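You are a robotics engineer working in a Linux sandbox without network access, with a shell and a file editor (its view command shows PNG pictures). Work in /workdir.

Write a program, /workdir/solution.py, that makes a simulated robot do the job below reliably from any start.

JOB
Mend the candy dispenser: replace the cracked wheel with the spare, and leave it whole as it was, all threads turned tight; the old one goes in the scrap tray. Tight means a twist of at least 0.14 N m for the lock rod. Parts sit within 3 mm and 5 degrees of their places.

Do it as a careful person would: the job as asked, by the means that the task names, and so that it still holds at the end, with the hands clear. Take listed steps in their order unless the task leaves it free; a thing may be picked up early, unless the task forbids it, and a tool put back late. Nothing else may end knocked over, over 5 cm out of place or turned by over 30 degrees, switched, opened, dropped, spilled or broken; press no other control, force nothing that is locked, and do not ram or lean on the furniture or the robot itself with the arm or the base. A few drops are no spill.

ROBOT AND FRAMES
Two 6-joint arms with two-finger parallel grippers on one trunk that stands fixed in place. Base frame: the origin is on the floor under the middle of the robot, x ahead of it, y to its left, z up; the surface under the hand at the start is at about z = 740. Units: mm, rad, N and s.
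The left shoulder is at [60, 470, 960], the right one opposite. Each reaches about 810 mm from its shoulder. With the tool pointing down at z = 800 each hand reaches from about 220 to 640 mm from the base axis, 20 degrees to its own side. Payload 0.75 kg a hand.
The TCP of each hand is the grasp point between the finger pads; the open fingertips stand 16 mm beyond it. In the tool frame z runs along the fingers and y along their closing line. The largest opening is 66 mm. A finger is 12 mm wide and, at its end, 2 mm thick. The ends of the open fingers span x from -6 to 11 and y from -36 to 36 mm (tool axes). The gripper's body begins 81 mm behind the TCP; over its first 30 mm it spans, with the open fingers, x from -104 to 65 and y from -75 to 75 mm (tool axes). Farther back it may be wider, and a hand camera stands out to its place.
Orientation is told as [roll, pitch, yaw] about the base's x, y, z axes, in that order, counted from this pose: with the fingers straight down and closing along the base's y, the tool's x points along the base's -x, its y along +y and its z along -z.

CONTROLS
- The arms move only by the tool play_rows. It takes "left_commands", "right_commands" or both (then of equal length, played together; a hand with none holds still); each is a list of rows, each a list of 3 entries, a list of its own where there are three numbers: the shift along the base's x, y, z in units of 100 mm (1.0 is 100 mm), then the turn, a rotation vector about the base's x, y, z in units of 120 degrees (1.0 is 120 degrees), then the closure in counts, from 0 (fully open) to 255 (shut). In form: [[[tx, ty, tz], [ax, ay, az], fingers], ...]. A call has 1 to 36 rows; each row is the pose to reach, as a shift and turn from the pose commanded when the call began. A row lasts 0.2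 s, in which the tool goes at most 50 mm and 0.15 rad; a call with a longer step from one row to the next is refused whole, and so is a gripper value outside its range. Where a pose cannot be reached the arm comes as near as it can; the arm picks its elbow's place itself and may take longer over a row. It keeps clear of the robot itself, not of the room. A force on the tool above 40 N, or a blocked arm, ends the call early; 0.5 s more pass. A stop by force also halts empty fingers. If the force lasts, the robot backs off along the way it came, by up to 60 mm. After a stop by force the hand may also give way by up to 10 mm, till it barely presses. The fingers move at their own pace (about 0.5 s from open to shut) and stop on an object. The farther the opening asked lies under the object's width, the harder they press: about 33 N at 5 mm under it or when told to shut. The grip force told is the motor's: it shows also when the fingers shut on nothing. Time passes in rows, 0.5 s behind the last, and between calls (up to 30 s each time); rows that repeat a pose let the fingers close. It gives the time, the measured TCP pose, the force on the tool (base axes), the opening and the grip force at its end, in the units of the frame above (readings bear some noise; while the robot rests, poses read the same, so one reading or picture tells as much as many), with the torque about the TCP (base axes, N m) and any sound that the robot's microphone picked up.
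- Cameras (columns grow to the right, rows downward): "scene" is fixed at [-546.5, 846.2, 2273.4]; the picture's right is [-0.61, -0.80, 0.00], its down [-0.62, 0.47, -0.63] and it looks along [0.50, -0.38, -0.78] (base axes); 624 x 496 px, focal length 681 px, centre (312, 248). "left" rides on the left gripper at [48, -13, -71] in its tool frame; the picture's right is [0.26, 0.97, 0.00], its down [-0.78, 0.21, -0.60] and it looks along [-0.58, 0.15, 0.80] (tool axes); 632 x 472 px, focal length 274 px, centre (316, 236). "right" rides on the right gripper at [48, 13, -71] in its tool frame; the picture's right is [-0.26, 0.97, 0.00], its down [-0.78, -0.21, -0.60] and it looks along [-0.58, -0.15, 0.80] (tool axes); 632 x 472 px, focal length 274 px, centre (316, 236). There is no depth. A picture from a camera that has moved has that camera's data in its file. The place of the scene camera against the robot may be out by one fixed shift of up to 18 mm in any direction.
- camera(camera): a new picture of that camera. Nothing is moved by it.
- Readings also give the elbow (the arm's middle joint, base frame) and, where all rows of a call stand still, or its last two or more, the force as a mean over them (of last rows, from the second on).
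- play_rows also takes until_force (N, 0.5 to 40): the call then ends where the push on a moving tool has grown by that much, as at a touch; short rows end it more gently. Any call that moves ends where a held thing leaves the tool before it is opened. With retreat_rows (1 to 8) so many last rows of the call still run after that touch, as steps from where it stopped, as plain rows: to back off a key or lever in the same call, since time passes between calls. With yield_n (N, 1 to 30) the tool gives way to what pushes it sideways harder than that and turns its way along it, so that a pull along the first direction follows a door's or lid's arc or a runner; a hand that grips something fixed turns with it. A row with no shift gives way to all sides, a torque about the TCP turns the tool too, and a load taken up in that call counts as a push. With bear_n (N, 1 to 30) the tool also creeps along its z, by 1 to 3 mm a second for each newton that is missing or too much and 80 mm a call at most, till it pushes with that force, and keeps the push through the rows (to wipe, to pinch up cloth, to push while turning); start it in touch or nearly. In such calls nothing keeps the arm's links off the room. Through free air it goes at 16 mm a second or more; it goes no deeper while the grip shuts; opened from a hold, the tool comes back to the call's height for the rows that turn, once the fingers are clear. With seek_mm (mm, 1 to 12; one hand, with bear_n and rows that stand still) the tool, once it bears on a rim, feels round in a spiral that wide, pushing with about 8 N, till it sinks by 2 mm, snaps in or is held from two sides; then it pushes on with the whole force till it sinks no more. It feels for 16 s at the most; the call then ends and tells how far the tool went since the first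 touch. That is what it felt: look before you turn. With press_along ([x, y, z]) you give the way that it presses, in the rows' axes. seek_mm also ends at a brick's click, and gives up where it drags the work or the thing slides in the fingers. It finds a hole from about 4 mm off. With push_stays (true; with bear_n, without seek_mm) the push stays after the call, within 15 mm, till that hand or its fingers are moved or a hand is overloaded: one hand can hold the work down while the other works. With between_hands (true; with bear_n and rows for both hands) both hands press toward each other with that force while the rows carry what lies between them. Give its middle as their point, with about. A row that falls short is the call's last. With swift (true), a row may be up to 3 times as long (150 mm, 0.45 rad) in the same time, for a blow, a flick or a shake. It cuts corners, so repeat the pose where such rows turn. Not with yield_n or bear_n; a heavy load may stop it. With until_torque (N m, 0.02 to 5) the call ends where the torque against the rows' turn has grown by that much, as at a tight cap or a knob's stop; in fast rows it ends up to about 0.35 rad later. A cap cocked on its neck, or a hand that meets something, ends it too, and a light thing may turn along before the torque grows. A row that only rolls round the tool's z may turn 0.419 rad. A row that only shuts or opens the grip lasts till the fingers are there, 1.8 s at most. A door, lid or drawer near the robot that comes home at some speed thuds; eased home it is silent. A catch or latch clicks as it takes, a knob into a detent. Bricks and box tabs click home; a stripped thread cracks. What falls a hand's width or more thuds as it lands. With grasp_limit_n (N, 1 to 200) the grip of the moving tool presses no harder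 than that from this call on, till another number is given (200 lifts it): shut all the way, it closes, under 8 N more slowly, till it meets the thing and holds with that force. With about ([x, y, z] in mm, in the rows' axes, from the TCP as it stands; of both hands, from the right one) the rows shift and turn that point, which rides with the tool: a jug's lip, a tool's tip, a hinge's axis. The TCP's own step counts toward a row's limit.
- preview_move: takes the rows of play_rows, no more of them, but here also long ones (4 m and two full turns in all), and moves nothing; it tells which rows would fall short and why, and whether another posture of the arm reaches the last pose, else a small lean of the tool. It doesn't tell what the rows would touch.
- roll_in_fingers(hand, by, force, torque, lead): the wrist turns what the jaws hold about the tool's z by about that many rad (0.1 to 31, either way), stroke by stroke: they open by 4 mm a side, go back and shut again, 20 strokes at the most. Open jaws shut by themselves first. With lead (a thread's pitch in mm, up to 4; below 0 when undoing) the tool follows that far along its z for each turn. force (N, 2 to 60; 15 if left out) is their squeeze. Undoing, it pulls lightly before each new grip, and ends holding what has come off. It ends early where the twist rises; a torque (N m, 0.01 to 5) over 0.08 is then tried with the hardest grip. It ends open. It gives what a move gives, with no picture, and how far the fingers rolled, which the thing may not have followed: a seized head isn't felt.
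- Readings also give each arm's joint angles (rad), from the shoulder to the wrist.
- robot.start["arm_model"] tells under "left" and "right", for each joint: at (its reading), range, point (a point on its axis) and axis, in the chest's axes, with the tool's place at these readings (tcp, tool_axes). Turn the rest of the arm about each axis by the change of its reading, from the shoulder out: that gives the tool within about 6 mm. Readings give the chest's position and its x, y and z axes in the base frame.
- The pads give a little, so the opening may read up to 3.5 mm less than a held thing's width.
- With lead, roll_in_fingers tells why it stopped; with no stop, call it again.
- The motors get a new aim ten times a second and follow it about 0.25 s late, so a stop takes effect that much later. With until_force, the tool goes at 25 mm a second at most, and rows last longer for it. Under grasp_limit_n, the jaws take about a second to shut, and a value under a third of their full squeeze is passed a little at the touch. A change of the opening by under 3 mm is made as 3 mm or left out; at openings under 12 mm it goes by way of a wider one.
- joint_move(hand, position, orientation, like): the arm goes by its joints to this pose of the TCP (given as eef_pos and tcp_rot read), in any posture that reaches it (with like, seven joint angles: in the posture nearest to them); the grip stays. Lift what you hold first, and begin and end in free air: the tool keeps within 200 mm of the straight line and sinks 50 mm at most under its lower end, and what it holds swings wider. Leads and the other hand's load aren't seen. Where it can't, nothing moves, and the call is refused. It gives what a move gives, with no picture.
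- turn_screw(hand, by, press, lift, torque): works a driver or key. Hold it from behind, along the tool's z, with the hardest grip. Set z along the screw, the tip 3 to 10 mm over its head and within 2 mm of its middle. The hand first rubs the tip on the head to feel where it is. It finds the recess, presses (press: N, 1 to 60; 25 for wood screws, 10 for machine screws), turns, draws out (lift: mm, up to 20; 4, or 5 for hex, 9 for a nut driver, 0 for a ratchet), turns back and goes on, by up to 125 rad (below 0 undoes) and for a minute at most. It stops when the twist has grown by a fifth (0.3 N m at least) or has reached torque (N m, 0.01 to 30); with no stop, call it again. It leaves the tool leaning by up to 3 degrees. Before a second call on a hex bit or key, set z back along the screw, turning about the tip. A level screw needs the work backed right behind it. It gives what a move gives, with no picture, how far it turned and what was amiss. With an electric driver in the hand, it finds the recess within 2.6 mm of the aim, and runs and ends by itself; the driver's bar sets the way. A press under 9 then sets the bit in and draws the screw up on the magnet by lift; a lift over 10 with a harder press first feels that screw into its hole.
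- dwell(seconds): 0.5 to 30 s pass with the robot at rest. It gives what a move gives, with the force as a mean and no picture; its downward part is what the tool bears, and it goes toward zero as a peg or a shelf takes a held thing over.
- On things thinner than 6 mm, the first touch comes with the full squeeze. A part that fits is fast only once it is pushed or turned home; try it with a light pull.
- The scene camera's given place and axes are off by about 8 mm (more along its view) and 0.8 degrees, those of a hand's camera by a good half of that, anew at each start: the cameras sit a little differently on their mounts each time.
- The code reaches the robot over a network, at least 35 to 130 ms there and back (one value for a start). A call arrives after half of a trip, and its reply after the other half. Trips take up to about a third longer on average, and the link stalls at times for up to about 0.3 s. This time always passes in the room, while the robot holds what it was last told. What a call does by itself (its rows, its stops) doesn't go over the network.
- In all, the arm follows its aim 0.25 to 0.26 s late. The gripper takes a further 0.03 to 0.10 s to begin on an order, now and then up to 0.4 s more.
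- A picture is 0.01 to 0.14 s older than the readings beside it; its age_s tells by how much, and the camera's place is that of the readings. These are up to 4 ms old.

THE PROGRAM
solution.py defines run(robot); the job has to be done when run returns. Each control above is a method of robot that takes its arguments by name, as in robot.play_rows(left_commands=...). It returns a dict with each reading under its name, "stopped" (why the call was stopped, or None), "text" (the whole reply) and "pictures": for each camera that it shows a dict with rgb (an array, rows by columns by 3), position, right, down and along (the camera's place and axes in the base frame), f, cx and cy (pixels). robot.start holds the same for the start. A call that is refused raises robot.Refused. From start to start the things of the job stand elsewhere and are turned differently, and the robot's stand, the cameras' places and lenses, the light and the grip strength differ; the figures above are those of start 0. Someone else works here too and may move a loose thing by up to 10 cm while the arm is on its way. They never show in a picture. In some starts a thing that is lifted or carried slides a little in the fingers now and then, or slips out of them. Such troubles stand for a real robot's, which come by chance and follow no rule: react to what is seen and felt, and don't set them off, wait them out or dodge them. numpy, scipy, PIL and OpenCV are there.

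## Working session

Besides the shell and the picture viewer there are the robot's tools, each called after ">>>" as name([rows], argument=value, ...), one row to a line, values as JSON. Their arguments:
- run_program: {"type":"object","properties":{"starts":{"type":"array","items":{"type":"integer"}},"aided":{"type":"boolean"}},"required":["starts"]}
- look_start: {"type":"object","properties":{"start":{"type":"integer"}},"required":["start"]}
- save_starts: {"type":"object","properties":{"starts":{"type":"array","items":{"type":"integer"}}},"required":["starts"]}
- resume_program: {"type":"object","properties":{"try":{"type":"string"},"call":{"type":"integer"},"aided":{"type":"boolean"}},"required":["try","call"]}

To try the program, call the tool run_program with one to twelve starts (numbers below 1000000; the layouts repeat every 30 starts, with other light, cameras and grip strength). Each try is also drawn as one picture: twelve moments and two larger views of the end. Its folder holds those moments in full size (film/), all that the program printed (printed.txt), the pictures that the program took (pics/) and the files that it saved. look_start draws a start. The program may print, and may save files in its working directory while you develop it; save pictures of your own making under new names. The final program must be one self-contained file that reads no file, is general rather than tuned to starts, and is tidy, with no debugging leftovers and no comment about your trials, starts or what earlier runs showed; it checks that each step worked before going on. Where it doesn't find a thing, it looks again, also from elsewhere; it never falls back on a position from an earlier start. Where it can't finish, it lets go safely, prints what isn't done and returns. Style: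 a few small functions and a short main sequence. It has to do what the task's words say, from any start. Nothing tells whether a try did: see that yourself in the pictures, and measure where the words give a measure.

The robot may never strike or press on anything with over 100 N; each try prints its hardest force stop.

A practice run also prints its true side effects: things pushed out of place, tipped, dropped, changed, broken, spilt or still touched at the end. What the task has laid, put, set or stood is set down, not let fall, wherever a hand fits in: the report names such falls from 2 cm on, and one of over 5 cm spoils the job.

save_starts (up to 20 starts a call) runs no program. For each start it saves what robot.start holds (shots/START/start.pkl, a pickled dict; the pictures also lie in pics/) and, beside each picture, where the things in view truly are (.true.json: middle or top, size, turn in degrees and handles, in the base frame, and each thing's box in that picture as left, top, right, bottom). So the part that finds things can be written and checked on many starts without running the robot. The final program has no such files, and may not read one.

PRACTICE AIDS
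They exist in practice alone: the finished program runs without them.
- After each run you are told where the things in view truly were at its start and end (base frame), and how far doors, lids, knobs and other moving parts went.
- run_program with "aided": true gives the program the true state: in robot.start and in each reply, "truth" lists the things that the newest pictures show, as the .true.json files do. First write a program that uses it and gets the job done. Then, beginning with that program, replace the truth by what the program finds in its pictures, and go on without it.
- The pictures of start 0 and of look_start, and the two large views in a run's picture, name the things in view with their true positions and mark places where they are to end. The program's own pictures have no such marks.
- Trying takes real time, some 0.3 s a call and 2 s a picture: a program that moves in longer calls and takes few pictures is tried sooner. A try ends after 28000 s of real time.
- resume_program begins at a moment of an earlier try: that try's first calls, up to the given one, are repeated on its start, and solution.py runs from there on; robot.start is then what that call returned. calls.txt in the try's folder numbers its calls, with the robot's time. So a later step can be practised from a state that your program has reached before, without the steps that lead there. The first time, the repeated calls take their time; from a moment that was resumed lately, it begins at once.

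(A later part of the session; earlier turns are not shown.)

View /workdir/m.png

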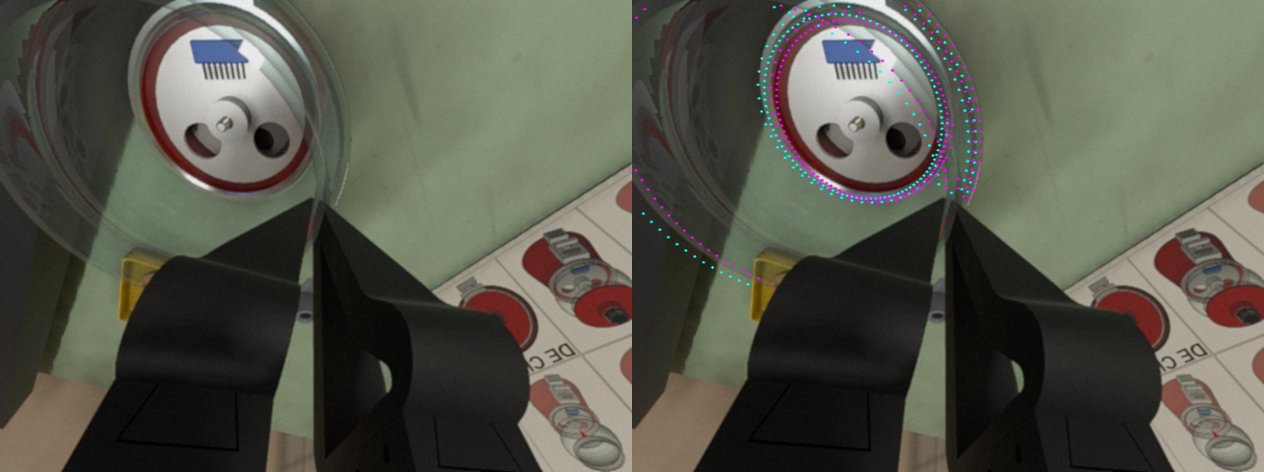

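```bash
cd /workdir && cat dev/mk.sh && wc -l src/*.py && cat src/a_*.py src/b_*.py
```

```text
#!/bin/bash
cd /workdir; cat src/[a-z]_*.py > solution.py; [ "$1" = final ] || cat dev/wrap.py >> solution.py; python3 -m py_compile solution.py && wc -l solution.py
   79 src/a_head.py
  241 src/b_vision.py
   36 src/c_shapes.py
  238 src/d_arm.py
  115 src/e_parts.py
  228 src/f_bench.py
  456 src/g_steps.py
 1393 total
"""Mend the candy dispenser: swap its cracked wheel for the spare and close it up again.

The left hand undoes the lock rod and sets the lid (with the rod standing in it), the globe and
the brush disc aside. The cracked wheel goes to the scrap tray, the spare onto the post, the
other parts go back as they were, and the rod is turned tight. Parts are found by fitting their
edges to the pictures of the hand cameras. Lengths are in mm, angles in rad, poses are 4x4.
"""
from contextlib import suppress
from dataclasses import dataclass
from itertools import product
from math import pi, radians
from operator import itemgetter

import cv2
import numpy as np
from numpy.linalg import inv, norm
from scipy import ndimage
from scipy.optimize import least_squares
from scipy.spatial.transform import Rotation

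TABLE = 740.0


class Trouble(Exception):
    """A step did not work out."""


# ---------------------------------------------------------------- geometry

def pose(position=(0, 0, 0), turn=(0, 0, 0)):
    """A pose, or a stack of poses, from positions and rotation vectors."""
    position, turn = np.broadcast_arrays(position, turn)
    result = np.tile(np.eye(4), (turn.size // 3, 1, 1))
    result[:, :3, :3] = Rotation.from_rotvec(turn.reshape(-1, 3).astype(float)).as_matrix()
    result[:, :3, 3] = position.reshape(-1, 3)
    return result.reshape(turn.shape[:-1] + (4, 4))


def up(height):
    return pose(np.multiply.outer(height, (0, 0, 1)))


def spin(angle):
    return pose(turn=np.multiply.outer(angle, (0, 0, 1)))


def pitch(angle):
    return pose(turn=np.multiply.outer(angle, (0, 1, 0)))


def turn_of(frame):
    return Rotation.from_matrix(frame[:3, :3]).as_rotvec()


def yaw_of(frame):
    return np.arctan2(frame[1, 0], frame[0, 0])


def tilt_of(frame):
    return np.arccos(np.clip(frame[2, 2], -1, 1))


def level(frame):
    return pose(frame[:3, 3]) @ spin(yaw_of(frame))


def apart(first, second):
    """The level distance between two poses."""
    return norm(first[..., :2, 3] - second[..., :2, 3], axis=-1)


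def moved(frame, points):
    """Rows of points, taken through a pose or a stack of poses."""
    return np.asarray(points) @ np.swapaxes(frame[..., :3, :3], -1, -2) + frame[..., None, :3, 3]


DOWN = pitch(pi)


# ---------------------------------------------------------------- seeing

EDGE = np.dtype([("at", float, 3), ("along", float, 3), ("tint", float, 3),
                 ("side", float), ("rounding", float)])
NEAR, FAR = 1, -1
WELL_SEEN, FAIRLY_SEEN, DIMLY_SEEN = .68, .6, .53      # the share of its edges that a thing shows

# How the colour on the inner side of an edge tends to differ from that on its outer side.
PLAIN = np.zeros(3)
BRIGHT, WHITE, GREY, GLASS = np.array([[0, 1, 0], [0, 0, 1], [1, -2, 1], [-2, 0, 0]])
RED, BROWN, YELLOW, BLUE = np.array([[1, -1, 0], [1, -2.2, .6], [1, 0, -1], [-1, 0, 1]])


def ring(radius, height, tint, count, side=0, middle=(0, 0), rounding=0):
    """Points on a level circle; with a side, only its near or far half shows as an edge."""
    angle = np.arange(count) * 2 * pi / count
    edges = np.zeros(count, EDGE)
    edges["at"] = radius * np.c_[np.cos(angle), np.sin(angle), 0 * angle] + (*middle, height)
    edges["along"] = np.c_[-np.sin(angle), np.cos(angle), 0 * angle]
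    edges["tint"], edges["side"], edges["rounding"] = tint, side, rounding
    return edges


def line(start, end, tint, count, side=0):
    span = np.subtract(end, start)
    edges = np.zeros(count, EDGE)
    edges["at"] = start + np.outer(np.linspace(.12, .88, count), span)
    edges["along"], edges["tint"], edges["side"] = span / norm(span), tint, side
    return edges


def polygon(corners, height, tint, count, side=0):
    corners = [(*corner, height) for corner in corners]
    return np.concatenate([line(start, end, tint, count, side)
                           for start, end in zip(corners, corners[1:] + corners[:1])])


def around(radius, *degrees):
    return [(radius * np.cos(angle), radius * np.sin(angle)) for angle in np.radians(degrees)]


def outward(edges):
    return np.cross(edges["along"], (0, 0, 1))


def sample(image, pixels):
    rows = np.clip(pixels, -9, 9999).reshape(-1, pixels.shape[-2], 2).astype(np.float32)
    values = np.concatenate([cv2.remap(image, rows[first:first + 30000], None, cv2.INTER_LINEAR)
                             for first in range(0, len(rows), 30000)])
    return values.reshape(pixels.shape[:-1] + image.shape[2:])


class Picture:
    """A picture, with a mask of where it is clear of the fingers and of what they hold."""

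    def __init__(self, data, arm=None):
        self.rgb = cv2.GaussianBlur(np.float32(data["rgb"]), (0, 0), .8)
        self.focal, self.centre = data["f"], np.array([data["cx"], data["cy"]]) - .5
        axes = np.transpose([data["right"], data["down"], data["along"]])
        self.given = pose(data["position"], turn_of(axes))
        self.clear = np.zeros(self.rgb.shape[:2], np.float32)
        self.clear[4:-4, 4:-4] = 1
        self.arm, self.joints = arm, arm.joints if arm else None

    @property
    def camera(self):
        return self.arm.true_pose(self.joints) @ self.arm.mount if self.arm else self.given

    def project(self, points):
        return points[..., :2] / np.maximum(points[..., 2:], 1) * self.focal + self.centre

    def shows(self, pixels):
        return sample(self.clear, pixels) > .5

    def hide(self, points):
        hull = cv2.convexHull(self.project(points).clip(-5000, 5000).astype(np.int32))
        cv2.fillConvexPoly(self.clear, hull, 0)
        cv2.polylines(self.clear, [hull], True, 0, 7)

    def contrast(self, seen, edges, gap):
        """For each pose, from -1 to 1: whether colours differ across the edges as they should."""
        inner, outer = (self.project(moved(seen, edges["at"] + shift * outward(edges)))
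                        for shift in (-gap, gap))
        change = ((sample(self.rgb, inner) - sample(self.rgb, outer)) * edges["tint"]).sum(-1)
        shown = self.shows(inner) & self.shows(outer)
        return (np.tanh(change / 25) * shown).sum(-1) / np.maximum(shown.sum(-1), .6 * len(edges))

    def edges_near(self, pixels, normals, tint, reach):
        """How far along each normal the likeliest edge lies, and how much it counts."""
        steps = np.arange(-reach - .5, reach + .6, .5)
        probes = pixels[:, None] + steps[:, None] * normals[:, None]
        change = (sample(self.rgb, probes + .8 * normals[:, None])
                  - sample(self.rgb, probes - .8 * normals[:, None]))
        any_change = norm(change, axis=-1) * np.where(tint.any(1), .15, .6)[:, None]
        strength = np.maximum((change * tint[:, None]).sum(-1), any_change)
        before, here, after = strength[:, :-2], strength[:, 1:-1], strength[:, 2:]
        score = here * (here >= before) * (here > after) * np.exp(-.5 * (steps[1:-1] / reach) ** 2)
        best = np.arange(len(pixels)), score.argmax(1)
        fraction = (before - after)[best] / np.minimum((before - 2 * here + after)[best], -1e-6)
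        return (steps[1:-1][best[1]] + .25 * np.clip(fraction, -1, 1),
                np.minimum(here[best] / 15, 1) * (score[best] > 3))


@dataclass
class Shape:
    """A thing's edges about the middle of its foot; the outline is what it is searched by."""
    outline: np.ndarray
    details: tuple = ()
    solids: tuple = ()          # upright cylinders (radius, foot, top) that hide edges
    period: float = 0           # the turn after which it looks the same; 0 if it is round
    twins: tuple = (0,)         # the turns by which it is easily mistaken
    gap: float = 4              # how far in and out of the outline the search compares colours
    contrast: float = .55       # what it has to find there at the least
    share: float = WELL_SEEN    # and how many of its edges

    @property
    def edges(self):
        return np.concatenate([self.outline, *self.details])

    @property
    def middle(self):
        return self.outline["at"][:, 2].mean()

    def nudge(self, change):
        """A shift and a turn about the outline's middle, as a pose."""
        return pose(change[..., :3] + (0, 0, self.middle), change[..., 3:]) @ up(-self.middle)

    def turned_like(self, where, other):
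        """Of all poses in which it looks as in this one, the one turned most like another."""
        period = self.period or 2 * pi
        return where @ spin(round(yaw_of(inv(where) @ other) / period) * period)

    def in_sight(self, eye):
        """The edges that show from a point; on a rounded wall, where the view grazes it."""
        edges = self.edges
        out, rounding = outward(edges), edges["rounding"][:, None]
        core = edges["at"] - rounding * out
        across, above = ((eye - core) * out).sum(1, keepdims=True), (eye - core)[:, 2:]
        graze = np.arctan2(above, across) - np.arccos(
            np.minimum(rounding / np.hypot(across, above), 1))
        edges["at"] = core + rounding * (np.cos(graze) * out + np.sin(graze) * (0, 0, 1))
        keep = (edges["side"] * across[:, 0] >= 0) & (np.abs(graze * rounding)[:, 0] < 20)
        at, ray = edges["at"], eye - edges["at"]
        for radius, foot, top in self.solids:
            enter, leave = np.sort([(foot - at[:, 2]) / ray[:, 2], (top - at[:, 2]) / ray[:, 2]], 0)
            nearest = -(at * ray)[:, :2].sum(1) / ((ray * ray)[:, :2].sum(1) + 1e-9)
            passes = at + np.clip(nearest, np.maximum(enter, 0), leave)[:, None] * ray
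            keep &= (leave < .003) | (norm(passes[:, :2], axis=1) > radius + 1)
        return edges[keep]


def fit_from(picture, shape, guess, spread, change, reaches):
    """Draw a shape onto the picture's edges; gives the share of it that matches, and its pose."""
    start = inv(picture.camera) @ guess
    for reach in reaches:
        seen = start @ shape.nudge(change)
        edges = shape.in_sight(inv(seen)[:3, 3])
        edges = edges[picture.shows(picture.project(moved(seen, edges["at"])))]
        if len(edges) < .2 * len(shape.edges):
            return 0.0, guess
        pixels = picture.project(moved(seen, edges["at"]))
        tangents = picture.project(moved(seen, edges["at"] + .05 * edges["along"])) - pixels
        normals = tangents[:, ::-1] * (1, -1) / (norm(tangents, axis=1)[:, None] + 1e-12)
        offsets, weights = picture.edges_near(pixels, normals, edges["tint"], reach)
        nudged = start @ shape.nudge(change + 1e-4 * np.eye(6))
        slopes = ((picture.project(moved(nudged, edges["at"])) - pixels) * normals).sum(-1) / 1e-4
        step = np.zeros(6)
        for _ in range(5):
            trusted = slopes * weights / ((reach / 2) ** 2 + 4 * (offsets - step @ slopes) ** 2)
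            step = np.linalg.solve(trusted @ slopes.T + np.diag(spread ** -2),
                                   trusted @ offsets - change / spread ** 2)
        change += step
    share = np.mean((np.abs(offsets - step @ slopes) < 1) & (weights > 0))
    return share, guess @ shape.nudge(change)


def fit(picture, shape, guess, shift, lift, tilt, reaches=(10, 7, 5, 3, 2, 2)):
    """The best of several fits that start round a guess, which may be off by about so much."""
    spread = np.array([shift, shift, lift, tilt, tilt, .2 if shape.period else 1e-4])
    best = 0.0, guess
    for change in np.r_[np.zeros((1, 6)), np.random.default_rng(0).normal(0, .6, (15, 6))] * spread:
        best = best_of([best, fit_from(picture, shape, guess, spread, change, reaches)])
        if best[0] > .88:
            break
    return best


def best_of(fits):
    return max(fits, key=itemgetter(0))


def best_fit(picture, shape, guesses, *leeway):
    return best_of(fit(picture, shape, guess, *leeway) for guess in guesses)


def candidates(picture, shape, near, span):
    """The likeliest poses of a shape within a span of a pose, at the same height."""
    steps = np.arange(-span, span + 1, 5)
    grid = pose(np.stack(np.meshgrid(steps, steps, 0), -1)[:, :, 0]) @ near
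    seen, score = inv(picture.camera) @ grid, np.zeros(grid.shape[:2])
    in_view = picture.shows(picture.project(moved(seen, shape.outline["at"][::24]))).any(-1)
    if in_view.any():
        score[in_view] = picture.contrast(seen[in_view], shape.outline[::5], shape.gap)
    score = ndimage.gaussian_filter(score, shape.gap / 6)
    peaks = (score == ndimage.maximum_filter(score, 7)) & (score > .15)
    return grid[peaks][np.argsort(-score[peaks])[:3]]


def likeliest(picture, shape, poses, gap):
    return poses[picture.contrast(inv(picture.camera) @ poses, shape.edges, gap).argmax()]


def best_turn(picture, shape, guess):
    turned = guess @ spin(np.linspace(-.5, .5, 61) * shape.period)
    return likeliest(picture, shape, turned, shape.gap / 2)


def bare_table(picture, points):
    """Where a picture has, with a margin, the hue that most of these points on the table show."""
    rgb = cv2.blur(picture.rgb, (5, 5)) + 1
    hue = np.log(rgb[..., ::2] / rgb[..., 1:2])
    pixels = picture.project(moved(inv(picture.camera), points))
    usual = np.median(sample(hue, pixels)[picture.shows(pixels)], 0)
    bare = (rgb[..., 1] > 60) & (norm((hue - usual) / (.06, .08), axis=-1) < 1)
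    other = ndimage.binary_opening(picture.clear > bare, iterations=2)
    return picture.clear * (ndimage.distance_transform_edt(~other) > 6)


def finger_edges(width):
    corners = np.array([[[15.6, 16.9, -18.3], [8.2, 2.1, 17.3]], [[7.1, 0, 17.1], [-2.1, 0, 17.1]],
                        [[-.2, -.4, 20.6], [-22.6, 5.7, -42.6]]]) + (0, width / 2, 0)
    return np.concatenate([line(*(ends * (1, side, 1))[::side], -BRIGHT, count)
                           for side in (1, -1) for ends, count in zip(corners, (25, 10, 25))])


def finger_hulls(width):
    hull = np.array([[-2, 0, 17.5], [8.5, 0, 17.5], [8.5, 2.5, 17.5], [19, 25, -36], [20, 5, -36],
                     [24.5, 28, -44], [27, 29, -55], [24, 7, -66], [-28, 25, -66], [-28, 7.5, -60]])
    return [(hull + (0, width / 2, 0)) * (1, side, 1) for side in (1, -1)]
```

```bash
cd /workdir && cat src/c_*.py src/d_*.py
```

```text
# ---------------------------------------------------------------- the parts' shapes

def wheel_shape(tint):
    pockets = [ring(9.1, height, -tint, 30, side, middle)
               for middle in around(25.5, 0, 120, 240) for height, side in ((7, NEAR), (0, FAR))]
    return Shape(np.r_[ring(39, 0, tint, 72, NEAR), ring(39, 7, tint, 72, FAR)],
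                 (ring(12, 22, PLAIN, 40), ring(3.45, 22, -BRIGHT, 20), *pockets),
                 ((12, 7, 22),), period=2 * pi / 3, twins=(0, pi / 3), contrast=.3)


def disc_shape(tint):
    block = [(-14.6, -39.7), (14.6, -39.7), (14.6, -29.9), (-14.6, -29.9)]
    holes = [ring(12.2, 3, -tint, 30, middle=middle) for middle in around(28, 34.4, 145.6)]
    return Shape(ring(46, 3, tint, 96),
                 (ring(12, 18, PLAIN, 40), polygon(block, 7.6, BLUE, 8, FAR),
                  polygon(block, 3, BLUE, 8, NEAR), *holes),
                 ((12, 3, 18),), 2 * pi, contrast=.4)


OCTAGON = around(16.7, *range(0, 360, 45))
OBLONG = [(-70, -60), (70, -60), (70, 60), (-70, 60)]

KNOB = Shape(np.r_[polygon(OCTAGON, 0, -RED, 6, NEAR), polygon(OCTAGON, 15, -RED, 6, FAR)],
             period=pi / 4)
LID = Shape(np.r_[ring(55, 6, RED, 96, NEAR), ring(55, 8.2, RED, 96, FAR)],
            (ring(19, 28, PLAIN, 40, NEAR), ring(19, 14, PLAIN, 40, NEAR)))
GLASS_RIM = np.r_[ring(63.2, 41.4, GLASS, 96, NEAR, rounding=52), ring(51.7, 84, GLASS, 96, FAR)]
GLASS_INSIDE = ring(60.2, 41.4, GLASS, 96, NEAR, rounding=52), ring(47.8, 84, -GLASS, 96, NEAR)
GLOBE = Shape(np.r_[GLASS_RIM, ring(48.3, 0, -GLASS, 96)],
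              (*GLASS_INSIDE, ring(51.3, 0, -GLASS, 48, FAR)), contrast=.15, share=FAIRLY_SEEN)
SEATED_GLOBE = Shape(GLASS_RIM, GLASS_INSIDE)
BASE = Shape(ring(52.7, 101.3, RED, 96), (ring(57.7, 103.4, PLAIN, 36), ring(41, 92, -RED, 72)))
TRAY = Shape(np.r_[polygon(OBLONG, 0, YELLOW, 16, NEAR), polygon(OBLONG, 26, YELLOW, 16, FAR)],
             period=pi, twins=(0, pi / 2), gap=22, contrast=.75)


# ---------------------------------------------------------------- moving

OPEN = 66.0
FULL_RANGE = (-3, -1.6, 0, -3, -1.8, -3.03), (3, 1.41, 2.9, 3, 2.18, 3.03)
HANDY_RANGE = (-3, -1.6, .3, -1.6, .25, -2.85), (3, 1.36, 2.6, 1.6, 2.15, 2.85)
LIKELY_ERROR = np.r_[np.radians([.01, .8, 1, 3, 3, 4]), 5]
STIFFNESS = 108e3, 220e3        # N mm for each rad, of the shoulder and the elbow
HAND = np.array([np.multiply(corner, (*signs, 1)) for signs in product((-1, 1), repeat=2)
                 for corner in ((15, 50, 0), (35, 70, -55), (35, 70, -160))])


class Arm:
    """One arm, steered by its joints so that their friction and reading errors can be made up for.

    The joints are swing, shoulder, elbow, forearm roll, wrist bend and twist about the tool's z.
    """

    def __init__(self, robot, name):
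        self.robot, self.name = robot, name
        model = robot.start["arm_model"][name]
        knots = np.array([model["point"][joint] for joint in (1, 3, 5)] + [model["tcp"]])
        self.shoulder = knots[0] + robot.start["chest position"]
        self.upper, self.fore, self.hand = norm(np.diff(knots, axis=0), axis=1)
        self.error = np.zeros(7)            # of the six joint readings, and of the height
        self.lessons = []                   # the latest sightings, from which these are reckoned
        self.trim = np.zeros((2, 6))        # what experience adds to the friction model
        self.read(robot.start)
        self.aim, self.closure, self.held = self.joints, 0, None
        self.adrift = True                  # whether the aim is only a guess, as after a stop
        self.match, self.mount = 0, None    # how surely the camera's pose on the hand is known
        self.brightest = 0                  # for each pixel, of the pictures that this rests on
        self.find_mount(robot.start["pictures"][name])

    def find_mount(self, data):
        """Find where the camera really sits on the hand, by the open fingers' dark outline."""
        self.brightest = np.maximum(self.brightest, data["rgb"])
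        dark = .4 * np.median(self.brightest, (0, 1))
        picture = Picture({**data, "rgb": np.maximum(self.brightest, dark)})
        fingers, spread = Shape(finger_edges(self.width)), np.repeat([4, .005], 3)
        self.match, tool = best_of(fit_from(picture, fingers, self.forward(self.joints), spread,
                                            np.r_[shift, np.zeros(3)], (25, 16, 10, 6, 3, 2, 2))
                                   for shift in product(range(-20, 21, 8), repeat=3))
        self.mount = inv(tool) @ picture.given

    def forward(self, joints):
        swing, shoulder, elbow, roll, bend, twist = np.moveaxis(joints, -1, 0)
        return (pose(self.shoulder) @ spin(swing) @ pitch(shoulder) @ up(self.upper) @ pitch(elbow)
                @ up(self.fore) @ spin(roll) @ pitch(bend) @ spin(twist) @ up(self.hand))

    def wrist(self, tool):
        """Where the wrist is, from the shoulder."""
        return tool[..., :3, 3] - self.hand * tool[..., :3, 2] - self.shoulder

    def inverse(self, tool):
        x, y, z = np.moveaxis(self.wrist(tool), -1, 0)
        swing = np.arctan2(y, x)
        elbow = np.arccos(np.clip((x * x + y * y + z * z - self.upper ** 2 - self.fore ** 2)
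                                  / (2 * self.upper * self.fore), -1, 1))
        shoulder = np.arctan2(np.hypot(x, y), z) - np.arctan2(
            self.fore * np.sin(elbow), self.upper + self.fore * np.cos(elbow))
        wrist = pitch(-shoulder - elbow) @ spin(-swing) @ tool
        return np.stack([swing, shoulder, elbow, np.arctan2(wrist[..., 1, 2], wrist[..., 0, 2]),
                         np.arccos(np.clip(wrist[..., 2, 2], -1, 1)),
                         np.arctan2(wrist[..., 2, 1], -wrist[..., 2, 0])], -1)

    def true_pose(self, joints, error=None):
        error = self.error if error is None else error
        return up(error[6]) @ self.forward(joints + error[:6])

    def joints_for(self, tool):
        return self.inverse(up(-self.error[6]) @ tool) - self.error[:6]

    def reaches(self, tool):
        joints = self.joints_for(tool)
        return (joints == joints.clip(*HANDY_RANGE)).all(-1)

    def clears_trunk(self, tool):
        """Whether the robot lets the hand come this near to the front of its own plate."""
        as_read = self.forward(self.joints_for(tool))
        return np.hypot(moved(as_read, HAND)[..., 0].min(-1) - 53, as_read[..., 2, 3] - 760) > 120

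    def drawn_in(self, tool):
        """A pose, shifted level toward the shoulder as far as the arm falls short of it."""
        wrist = self.wrist(tool) - (0, 0, self.error[6])
        reach = np.sqrt((self.upper + self.fore - 6) ** 2 - wrist[..., 2:] ** 2)
        excess = np.maximum(1 - reach / norm(wrist[..., :2], axis=-1, keepdims=True), 0)
        return pose(-excess * wrist * (1, 1, 0)) @ tool

    def distance(self, where):
        return apart(where, pose(self.shoulder))

    def facing(self, position):
        """A level pose at a position, with its x away from the shoulder."""
        x, y, _ = position - self.shoulder
        return pose(position) @ spin(np.arctan2(y, x))

    @property
    def tool(self):
        return self.true_pose(self.joints)

    @property
    def emptied(self):
        return self.held and self.width < max(self.held.width - 4, .8)

    def read(self, reply):
        turn = Rotation.from_euler("xyz", reply[self.name + "_tcp_rot"]).as_rotvec()
        self.joints = self.inverse(pose(reply[self.name + "_eef_pos"], turn) @ DOWN)
        self.width = reply[self.name + "_width"]
        self.torque = reply[self.name + "_wrist_torque"][2]

    def learn(self, name, from_tool, height):
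        """Refine the reading errors: things stand level, at their heights, and mostly stay put."""
        self.lessons = self.lessons[-11:] + [(name, self.joints, from_tool, height)]
        by_name = sorted(self.lessons, key=itemgetter(0))
        names, joints, from_tools, heights = map(np.array, zip(*by_name))
        things = self.true_pose(joints) @ from_tools
        same = (names[1:] == names[:-1]) & (apart(things[1:], things[:-1]) < 45)
        noise = .5 + (norm(from_tools[:, :3, 3:], axis=1) / 220) ** 2

        def misfit(error):
            things = self.true_pose(joints, error) @ from_tools
            stance = np.c_[things[:, 2, :2] * 150, things[:, 2, 3] - heights] / noise
            drift = np.diff(things[:, :2, 3], axis=0) / (1 + noise[1:] + noise[:-1])
            return np.r_[error / LIKELY_ERROR, stance.ravel(), drift[same].ravel()]

        self.error = least_squares(misfit, self.error + 1e-3, loss="soft_l1",
                                   x_scale=LIKELY_ERROR, ftol=1e-4).x

    def slack(self, joints):
        """The aims between which friction holds each joint still at these angles."""
        far = norm(self.forward(joints)[:2, 3] - self.shoulder[:2]) - 400
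        return joints + self.trim + 1e-3 * np.array([[-2.3, -38 - .09 * far, -13.5, -2.5, -4, -4.5],
                                                     [2.3, -2 - .025 * far, 2, 2.5, 4, 4.5]])

    def send(self, aims, **options):
        """Play rows of joint aims; tell why they were stopped, if they were."""
        for first in range(0, len(aims), 36):
            start, targets = self.forward(self.aim), self.forward(np.array(aims[first:first + 36]))
            turns = np.array([turn_of(target @ inv(start)) for target in targets])
            turns *= norm(turns, axis=1).max() > .009
            rows = [[((target - start)[:3, 3] / 100).tolist(), (turn / radians(120)).tolist(),
                     self.closure] for target, turn in zip(targets, turns)]
            reply = self.robot.play_rows(**{self.name + "_commands": rows}, **options)
            self.read(reply)
            self.aim = self.inverse(pose(targets[-1, :3, 3], turn_of(pose(turn=turns[-1]) @ start)))
            if reply["stopped"] or "out of reach" in reply["text"]:
                self.aim, self.adrift = self.slack(self.joints).mean(0), True
                return reply["stopped"] or f"the {self.name} hand does not get there"
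        return None

    def follow(self, path, touching=False):
        """Go along tool poses, leading each joint by its friction in the way it has to move."""
        aims, passed, way = [self.aim], self.joints, np.zeros(6)
        for joints in self.joints_for(self.drawn_in(np.array(path))).clip(*FULL_RANGE):
            moving = np.abs(joints - passed) > np.array([.5, 1.5, 1, 1, 1.5, 1]) * 1e-3
            way = np.where(moving, np.sign(joints - passed), way)
            aim = np.clip(aims[-1] + way * moving * pi, *self.slack(joints))
            if np.abs(aim - aims[-1] - joints + passed).max() > .012:
                aims += self.rows_between(aims[-1], aim - joints + passed)
            aims += self.rows_between(aims[-1], aim)
            passed = np.where(moving, joints, passed)
        free = (np.abs(joints - self.joints) > .005) & (not touching and not self.adrift)
        stopped = self.send(aims[1:] + [aim, aim])
        if stopped or self.emptied:
            raise Trouble(stopped or f"the {self.held.name} has slipped out")
        miss = free * np.clip(joints - self.joints, -.006, .006)
        self.trim = np.clip(self.trim + np.array([way < 0, way > 0]) * miss / 2, -.012, .012)

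    def rows_between(self, first, last):
        start, end = self.forward(first), self.forward(last)
        count = int(max(norm((end - start)[:3, 3]) / 46, norm(turn_of(end @ inv(start))) / .14)) + 1
        return list(np.linspace(first, last, count + 1)[1:])

    def move(self, goal, stride=15, touching=False):
        self.follow(straight(self.tool, goal, stride), touching)

    def swing(self, start, goal):
        """The way to a far pose that turns the joints evenly and changes height evenly."""
        first, last = self.joints_for(self.drawn_in(np.array([start, goal])))
        change = np.abs(last - first)
        parts = easing(max(np.hypot(change[0] * 500, change[2] * 220) / 35, change[5] / .13))
        path = self.true_pose(first + np.outer(parts, last - first))
        path[:, 2, 3] = start[2, 3] + parts * (goal - start)[2, 3]
        return path

    def jump(self, goal):
        """Let the robot find its own way to a pose in free air; its aim is then known exactly."""
        aim = self.slack(self.joints_for(self.drawn_in(goal))).mean(0)
        target = self.forward(aim)
        angles = Rotation.from_rotvec(turn_of(target @ DOWN)).as_euler("xyz")
        with suppress(self.robot.Refused):
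            self.read(self.robot.joint_move(hand=self.name, position=target[:3, 3].tolist(),
                                            orientation=angles.tolist(),
                                            like=np.insert(aim, 2, 0).tolist()))
            self.aim, self.adrift = aim, False

    def relax(self, bearing=0, rows=0):
        """Aim so that the arm pushes no way at all, or only straight down with so many N."""
        spans = np.sin(np.cumsum(self.joints[1:3])) * (self.upper, self.fore)
        aim = self.slack(self.joints).mean(0)
        aim[1:3] += bearing * np.array([spans.sum(), spans[1]]) / STIFFNESS
        self.send(self.rows_between(self.aim, aim) + [aim] * rows)

    def jaws(self, width):
        """Open to a width, or grip with 0."""
        self.closure = round(255 * (1 - width / OPEN))
        self.relax(rows=3)

    def twist(self, angle, stride=.4, sink=0, **options):
        """Turn about the tool's z (clockwise from above is positive), and sink along it."""
        parts = np.r_[np.linspace(0, 1, int(abs(angle) / stride) + 2)[1:], 1]
        path = self.forward(self.aim) @ up(parts * sink) @ spin(parts * angle)
        return self.send(self.inverse(path), **options)

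    def picture(self):
        data = self.robot.camera(camera=self.name)["pictures"][self.name]
        if self.match < .97 and not self.closure:
            self.find_mount(data)
        picture = Picture(data, self)
        for hull in finger_hulls(self.width):
            picture.hide(moved(inv(self.mount), hull))
        return picture


def easing(rows):
    """The parts of a way done after each row, slowing down at the end."""
    count = max(int(np.ceil(rows)), 1)
    return np.r_[1:count, count - .4, count - .12, count] / count


def straight(start, goal, stride):
    """The straight way between two poses, so many mm to a row."""
    shift, turn = (goal - start)[:3, 3], turn_of(goal @ inv(start))
    turn *= norm(turn) > .012
    return [pose(start[:3, 3] + part * shift, turn_of(pose(turn=part * turn) @ start))
            for part in easing(max(norm(shift) / stride, norm(turn) / .09))]
```

```bash
cd /workdir && cat src/e_*.py src/f_*.py
```

```text
# ---------------------------------------------------------------- the things on the table

PADS = pose((3, 0, 11))         # the middle of the fingertips' pads in the tool frame
SLIPS = PADS @ np.array([pose((0, 0, slide), (.04 * x, .04 * y, 0)) for slide, x, y in
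                         product(range(0, 15, 3), range(-7, 8), range(-19, 20))]) @ inv(PADS)


@dataclass(eq=False)
class Part:
    name: str
    shapes: tuple               # how it looks on the table and, if otherwise, in the dispenser
    radius: float
    top: float                  # its height when it stands on the table
    seat: float = 0             # the height of its foot in the dispenser
    narrows: tuple = ()         # how far above its seat it may catch on its way there
    hold: tuple = (0, 0, 0)     # where the pads take it
    width: float = 0            # the opening that the fingers read there
    hang: float = 0             # how far the rod hangs under it when it is lifted
    floor: float = 0            # how high its foot stands now
    fallen: bool = False        # whether it has slipped out, and so may lean on something
    sighting: tuple = None      # the arm that saw it last, its joints, and the pose from its tool
    first_seen: tuple = None    # the same from before it was taken out

    @property
    def shape(self):
        return self.shapes[-self.seated]

    @property
    def pose(self):
        return pose_of(self.sighting)

    @property
    def upright(self):
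        """Its pose if it stands level at the height where it belongs."""
        return self.over(self.pose @ up(self.shape.middle))

    def over(self, where):
        yaw = yaw_of(self.pose) if self.sighting else 0
        return pose((*where[:2, 3], TABLE + self.floor)) @ spin(yaw)

    @property
    def seated(self):
        return bool(self.floor == self.seat > 0)

    @property
    def hover(self):
        """From its grip, back to where the fingers are clear above it."""
        return up(self.hold[2] - self.top - 25)

    def grips(self, leans):
        turns = spin(np.radians(np.arange(0, 360, 22.5)))[:, None]     # a hub has sixteen flats
        pads = turns @ pose(self.hold) @ pitch(-np.array(leans)) @ DOWN
        return pads.reshape(-1, 4, 4) @ inv(PADS)

    def note(self, arm, where):
        self.sighting = arm, arm.joints, inv(arm.tool) @ where

    def take_as_level(self, arm):
        """Reckon that it hangs straight from a hand's fingers, however it may have slid in them."""
        pivot = up(self.hold[2])
        self.note(arm, level(arm.tool @ self.sighting[2] @ pivot) @ inv(pivot))


def pose_of(sighting):
    arm, joints, from_tool = sighting
    return arm.true_pose(joints) @ from_tool


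def fit_fallen(picture, part, places):
    """Fit a part that leans at one of some places, or lies a little beside it."""
    shape, sides = part.shape, ring(1, 0, PLAIN, 6)["at"]
    guesses = [best_turn(picture, shape, place @ way)
               for place in places for way in (*pose(10 * sides), *pose(turn=.3 * sides))]
    _, rough = best_fit(picture, shape, guesses + [part.pose], 6, 6, .12)
    return best_fit(picture, shape, [rough, best_turn(picture, shape, rough)], 3, 4, .05)


def look_for(picture, part, near, span):
    """Search a picture for a thing and tell how well it shows; a full view also teaches the arm."""
    shape, arm = part.shape, picture.arm
    for guess in candidates(picture, shape, near, span) if span else [near]:
        turns = list(best_turn(picture, shape, guess) @ spin(shape.twins))
        leeway = (shape.gap, 1.5, .005) if arm.held else (shape.gap, 4, .03)
        share, found = best_fit(picture, shape, turns + [guess] * bool(shape.period), *leeway)
        needed = DIMLY_SEEN if apart(found, near) < 10 else shape.share
        if part.fallen and share < .8:
            ray = (picture.camera - guess)[:3, 3]
            leaning = fit_fallen(picture, part, [pose(ray / ray[2] * .3 * part.radius) @ guess])
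            share, found = leaning if leaning[0] > max(share + .1, .75) else (share, found)
        seen = inv(picture.camera) @ found
        contrast = picture.contrast(seen, shape.outline, shape.gap)
        if share > needed and contrast > shape.contrast:
            part.note(arm, shape.turned_like(found, near))
            shown = picture.shows(picture.project(moved(seen, shape.outline["at"]))).mean()
            if shown > .8 and not arm.held and not part.fallen:
                middle = part.sighting[2] @ up(shape.middle)
                arm.learn(part.name, middle, TABLE + part.floor + shape.middle)
            return share * contrast * shown
    return 0


def look_at_held(arm):
    """Measure how a part sits in the fingers; gives the picture with that part masked."""
    picture, part = arm.picture(), arm.held
    expected, slipped = arm.tool @ part.sighting[2], arm.tool @ SLIPS @ part.sighting[2]
    share, found = fit(picture, part.shape, expected, 3, 3, .05)
    if share < WELL_SEEN:
        likely = likeliest(picture, part.shape, slipped, 1.5)
        share, found = best_of([(share, found), fit(picture, part.shape, likely, 3, 3, .05)])
    part.note(arm, found if share > FAIRLY_SEEN else expected)
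    if part.shapes[0] is not GLOBE:
        picture.hide(moved(inv(picture.camera) @ part.pose, part.shape.outline["at"]))
    return picture


# ---------------------------------------------------------------- the bench

CELL, HIGH = 10, 1070
CELLS = np.stack(np.meshgrid(np.arange(0, 900, CELL), np.arange(-900, 900, CELL), TABLE,
                             indexing="ij"), -1)[:, :, 0]
LOOKOUTS = [(420, 440), (420, 200), (330, 0), (230, 160), (320, 320), (230, 470)]
UNDERSIDE = np.array([(x, y, -81) for x in (-104, -50, 10, 65) for y in (-75, -25, 25, 75)]
                     + [(x, y, z) for x, z in ((65, -56), (85, -76), (3, 17))
                        for y in (-30, 0, 30)])


def on_cells(values, points):
    """What a map of the table holds under each of some points."""
    cells = np.moveaxis((points - CELLS[0, 0])[..., :2] / CELL, -1, 0)
    return ndimage.map_coordinates(values, cells, order=0, mode="nearest")


def lookouts(arm, inward=0):
    """The poses from which a hand overlooks its half of the table; it rests at the last."""
    side = np.sign(arm.shoulder[1])
    return [pose((x + inward / 4, (y - inward) * side, HIGH)) @ DOWN for x, y in LOOKOUTS]


def underside(arm):
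    """Points in the tool frame on the lower side of a hand and of what it holds."""
    part = arm.held
    if not part:
        return UNDERSIDE
    foot = np.r_[ring(part.radius, 0, PLAIN, 12)["at"], [(0, 0, -part.hang)]]
    return np.r_[UNDERSIDE, moved(part.sighting[2], foot)]


class Bench:
    """The two arms, the things between them and the room that these leave."""

    def __init__(self, robot):
        self.arms = [Arm(robot, "left"), Arm(robot, "right")]
        wheel = dict(radius=39, top=22, seat=70, narrows=(54, 23), hold=(0, 0, 15), width=21.3)
        self.lid = Part("lid", [LID], radius=55, top=100, seat=172, narrows=(6,),
                        hold=(0, 0, 23), width=36.7, hang=54, floor=172)
        self.globe = Part("globe", [GLOBE, SEATED_GLOBE], radius=63, top=84, seat=94, narrows=(10,),
                          hold=(0, 50.3, 78.5), width=3.2, floor=94)
        self.disc = Part("brush disc", [disc_shape(GREY), disc_shape(BRIGHT)], radius=46, top=18,
                         seat=94, narrows=(30,), hold=(0, 0, 11), width=21.3, floor=94)
        self.cracked = Part("cracked wheel", [wheel_shape(BROWN), wheel_shape(BRIGHT)],
                            **wheel, floor=70)
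        self.spare = Part("spare wheel", [wheel_shape(WHITE)], **wheel)
        self.base = Part("dispenser", [BASE], radius=75, top=124)
        self.tray = Part("scrap tray", [TRAY], radius=90, top=26)
        self.parts = [self.lid, self.globe, self.disc, self.cracked, self.spare,
                      self.base, self.tray]
        self.others = np.zeros(CELLS.shape[:2])     # how high other things may stand on each cell
        self.busy = None                            # the arm that is away from its rest
        self.worker = None                          # the arm that works on the dispenser
        self.surveys = 0
        self.mishaps = 0                            # in this step; each makes later choices freer
        for arm in self.arms:
            arm.jump(lookouts(arm)[-1])

    def nearest_arm(self, part, away_from):
        """The arm that is handiest for a thing; in doubt, the one farther from another thing."""
        return min(self.arms,
                   key=lambda arm: arm.distance(part.pose) - .3 * arm.distance(away_from.pose))

    @property
    def marker(self):
        """The plainest part that the dispenser shows from above."""
        return next((part for part in (self.lid, self.disc) if part.seated), self.base)

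    def footing(self, part):
        """What tells where a thing stands: the thing itself, or the dispenser that it is in."""
        return self.base if part.seated else part

    def standing(self):
        """Each thing that is known to stand somewhere, with each cell's distance from its side."""
        for part in self.parts:
            where = self.footing(part)
            if where.sighting and all(part is not arm.held for arm in self.arms):
                yield part, norm((CELLS - where.pose[:3, 3])[..., :2], axis=-1) - part.radius

    def survey(self, sought):
        """Look the table over from above; gives the things found, each as it showed best."""
        pictures, found = [], {}
        for arm in self.arms[::-1]:
            for lookout in lookouts(arm, self.surveys % 3 * 40):
                pictures.append(self.view(arm, lookout))
                for part in sought:
                    quality = self.look(pictures[-1], part, lookout, 400)
                    if quality > found.get(part, [0])[0]:
                        found[part] = quality, part.sighting, self.footing(part).sighting
        for part, (_, *sightings) in found.items():
            part.sighting, self.footing(part).sighting = sightings
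        self.surveys += 1
        self.map_others(pictures)
        return set(found)

    def map_others(self, pictures):
        """Map what else is on the table: nothing stands in a line of sight to the bare top."""
        self.others = np.full(CELLS.shape[:2], 275.0)
        for picture in pictures:
            table = bare_table(picture, CELLS[22:60, 55:150])
            for height in range(0, 275, 25):
                pixels = picture.project(moved(inv(picture.camera) @ up(height), CELLS))
                self.others[(sample(table, pixels) > .5) & (self.others > height)] = height
        self.others = ndimage.median_filter(self.others, 3)
        for _, distance in self.standing():
            self.others[distance < 28] = 0
        self.others[CELLS[..., 0] < 160] = 100      # the robot's own plate

    def heights(self, without=None):
        heights = self.others
        for part, distance in self.standing():
            if part is not without:
                perched = part.fallen and apart(part.pose, self.base.pose) < self.base.radius
                foot = part.seat + 15 if perched else part.floor
                top = foot + part.top - part.hang * part.seated
                heights = np.maximum(heights, top * (distance < 0))
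        return heights

    def overlap(self, tools, points, without=None):
        """How deep, in all, points that ride on the tool dip into what stands on the table."""
        at = moved(tools, points)
        top = on_cells(ndimage.maximum_filter(self.heights(without), 3), at)
        return (np.clip(TABLE + top + 12 - at[..., 2], 0, 30) * (top > 0)).sum(-1)

    def effort(self, arm, tools, part):
        """How awkward it is for an arm to hold a part at each of these tool poses."""
        effort = np.full(tools.shape[:-2], np.inf)
        within = arm.reaches(tools) & arm.clears_trunk(tools)
        _, _, elbow, roll, _, twist = arm.joints_for(tools[within]).T
        lean = 1 + tools[within][:, 2, 2]
        effort[within] = (twist ** 2 + 4 * roll ** 2 + 25 * np.abs(elbow - elbow.clip(.8, 2.1))
                          + 20 * lean + self.overlap(tools[within], UNDERSIDE, part) / 2)
        whim = np.random.default_rng(self.mishaps).random(effort.shape)
        return effort + whim * min(self.mishaps ** 2 / 2, 8)

    def rest(self):
        if self.busy:
            self.travel(self.busy, lookouts(self.busy)[-1])
        self.busy = None

    def travel(self, arm, goal):
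        """Take a hand to a pose in free air: up, across as low as is safe, and down."""
        if self.busy is not arm:
            self.rest()
        self.busy, start, points = arm, arm.tool, underside(arm)
        if norm((goal - start)[:3] * (100, 100, 100, 1)) < 8:
            return
        for height in np.r_[max(start[2, 3], goal[2, 3]):HIGH:10, HIGH]:
            first, last = (up(height - end[2, 3]) @ end for end in (start, goal))
            across = arm.swing(first, last)
            if arm.clears_trunk(across).all() and not self.overlap(across, points).any():
                break
        arm.follow(straight(start, first, 20) * bool(height > start[2, 3] + 1) + list(across)
                   + straight(last, goal, 20) * bool(height > goal[2, 3] + 1))
        if arm.adrift:
            arm.jump(goal)

    def view(self, arm, tool):
        """A picture from a pose of the empty hand, with its fingers out of the way."""
        self.travel(arm, tool)
        if arm.closure:
            arm.jaws(OPEN)
            arm.jump(tool)
        return arm.picture()

    def look(self, picture, part, near=None, span=130):
        """Find a thing, by way of the dispenser if it is in that; tells how well it shows."""
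        if self.footing(part) is not self.base:
            return look_for(picture, part, part.upright if near is None else part.over(near), span)
        marker, near = self.marker, self.base.upright if near is None else near
        quality = look_for(picture, marker, marker.over(near), span)
        if quality:
            self.base.note(picture.arm, marker.upright @ up(-marker.floor))
        if not quality or part in (marker, self.base):
            return quality
        seat = part.over(self.base.upright)
        guesses = [best_turn(picture, part.shape, seat)] + [seat] * bool(part.sighting)
        share, found = best_fit(picture, part.shape, guesses, .7, 1, .005, (5, 3, 2, 2))
        if share < WELL_SEEN:
            askew = best_fit(picture, part.shape, guesses, 3, 4, .05)
            if part.fallen:
                askew = best_of([askew, fit_fallen(picture, part, up(part.narrows) @ seat)])
            share, found = askew if askew[0] > max(share + .1, FAIRLY_SEEN) else (share, found)
        part.note(picture.arm, found)
        return quality * (share > DIMLY_SEEN or not span)

    def view_of(self, arm, part):
        """The pose from which a hand's camera has a good view of a thing."""
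        x, y, _ = self.footing(part).pose[:3, 3]
        over = arm.facing((x, y, TABLE + min(part.floor + part.top / 2 + 120, 290)))
        views = up(np.arange(0, 101, 10)) @ over @ pose((-25, 0, 0)) @ DOWN
        return views[self.overlap(views, UNDERSIDE).argmin()]

    def locate(self, arm, part):
        """Bring an empty hand over a thing and find it, if need be by looking everywhere."""
        for _ in range(3):
            if self.look(self.view(arm, self.view_of(arm, part)), part):
                if apart(arm.tool, arm.drawn_in(self.view_of(arm, part))) < 30:
                    return
            elif not (self.look(self.view(arm, arm.tool @ pose((0, 20, -25))), part)
                      or self.survey([part])):
                break
        raise Trouble(f"the {part.name} is not to be seen")

    def glance(self, arm, part):
        """Look past a held part, from high up on one side, at whether a thing has been moved."""
        sighting, over = part.sighting, arm.facing((*part.pose[:2, 3], TABLE + 300))
        aside = .72 * (370 - part.shape.middle)
        views = arm.drawn_in(over @ pose([(-25, aside, 0), (-25, -aside, 0)]) @ DOWN)
        costs = apart(views, arm.tool) + 100 * self.overlap(views, underside(arm))
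        for view in views[costs.argsort()]:
            self.travel(arm, view)
            if self.look(look_at_held(arm), part) or self.overlap(views, underside(arm)).any():
                break
        if apart(part.pose, over) > 20:
            raise Trouble(f"the {part.name} is no longer where it was")
        part.sighting = sighting

    def free_spots(self, part):
        """Places on the table with room for a part; they cost if cramped, far or behind things."""
        room = ndimage.distance_transform_edt(self.heights(part) == 0) * CELL - part.radius
        spots = CELLS[::2, ::2][room[::2, ::2] > 20]
        on_way = on_cells(room, np.linspace(part.upright[:3, 3], spots, 30))
        way = apart(pose(spots), part.pose) * (1 + 4 * (on_way < 0).mean(0))
        return pose(spots), np.maximum(70 - on_way[-1], 0) / 10 + way / 100
```

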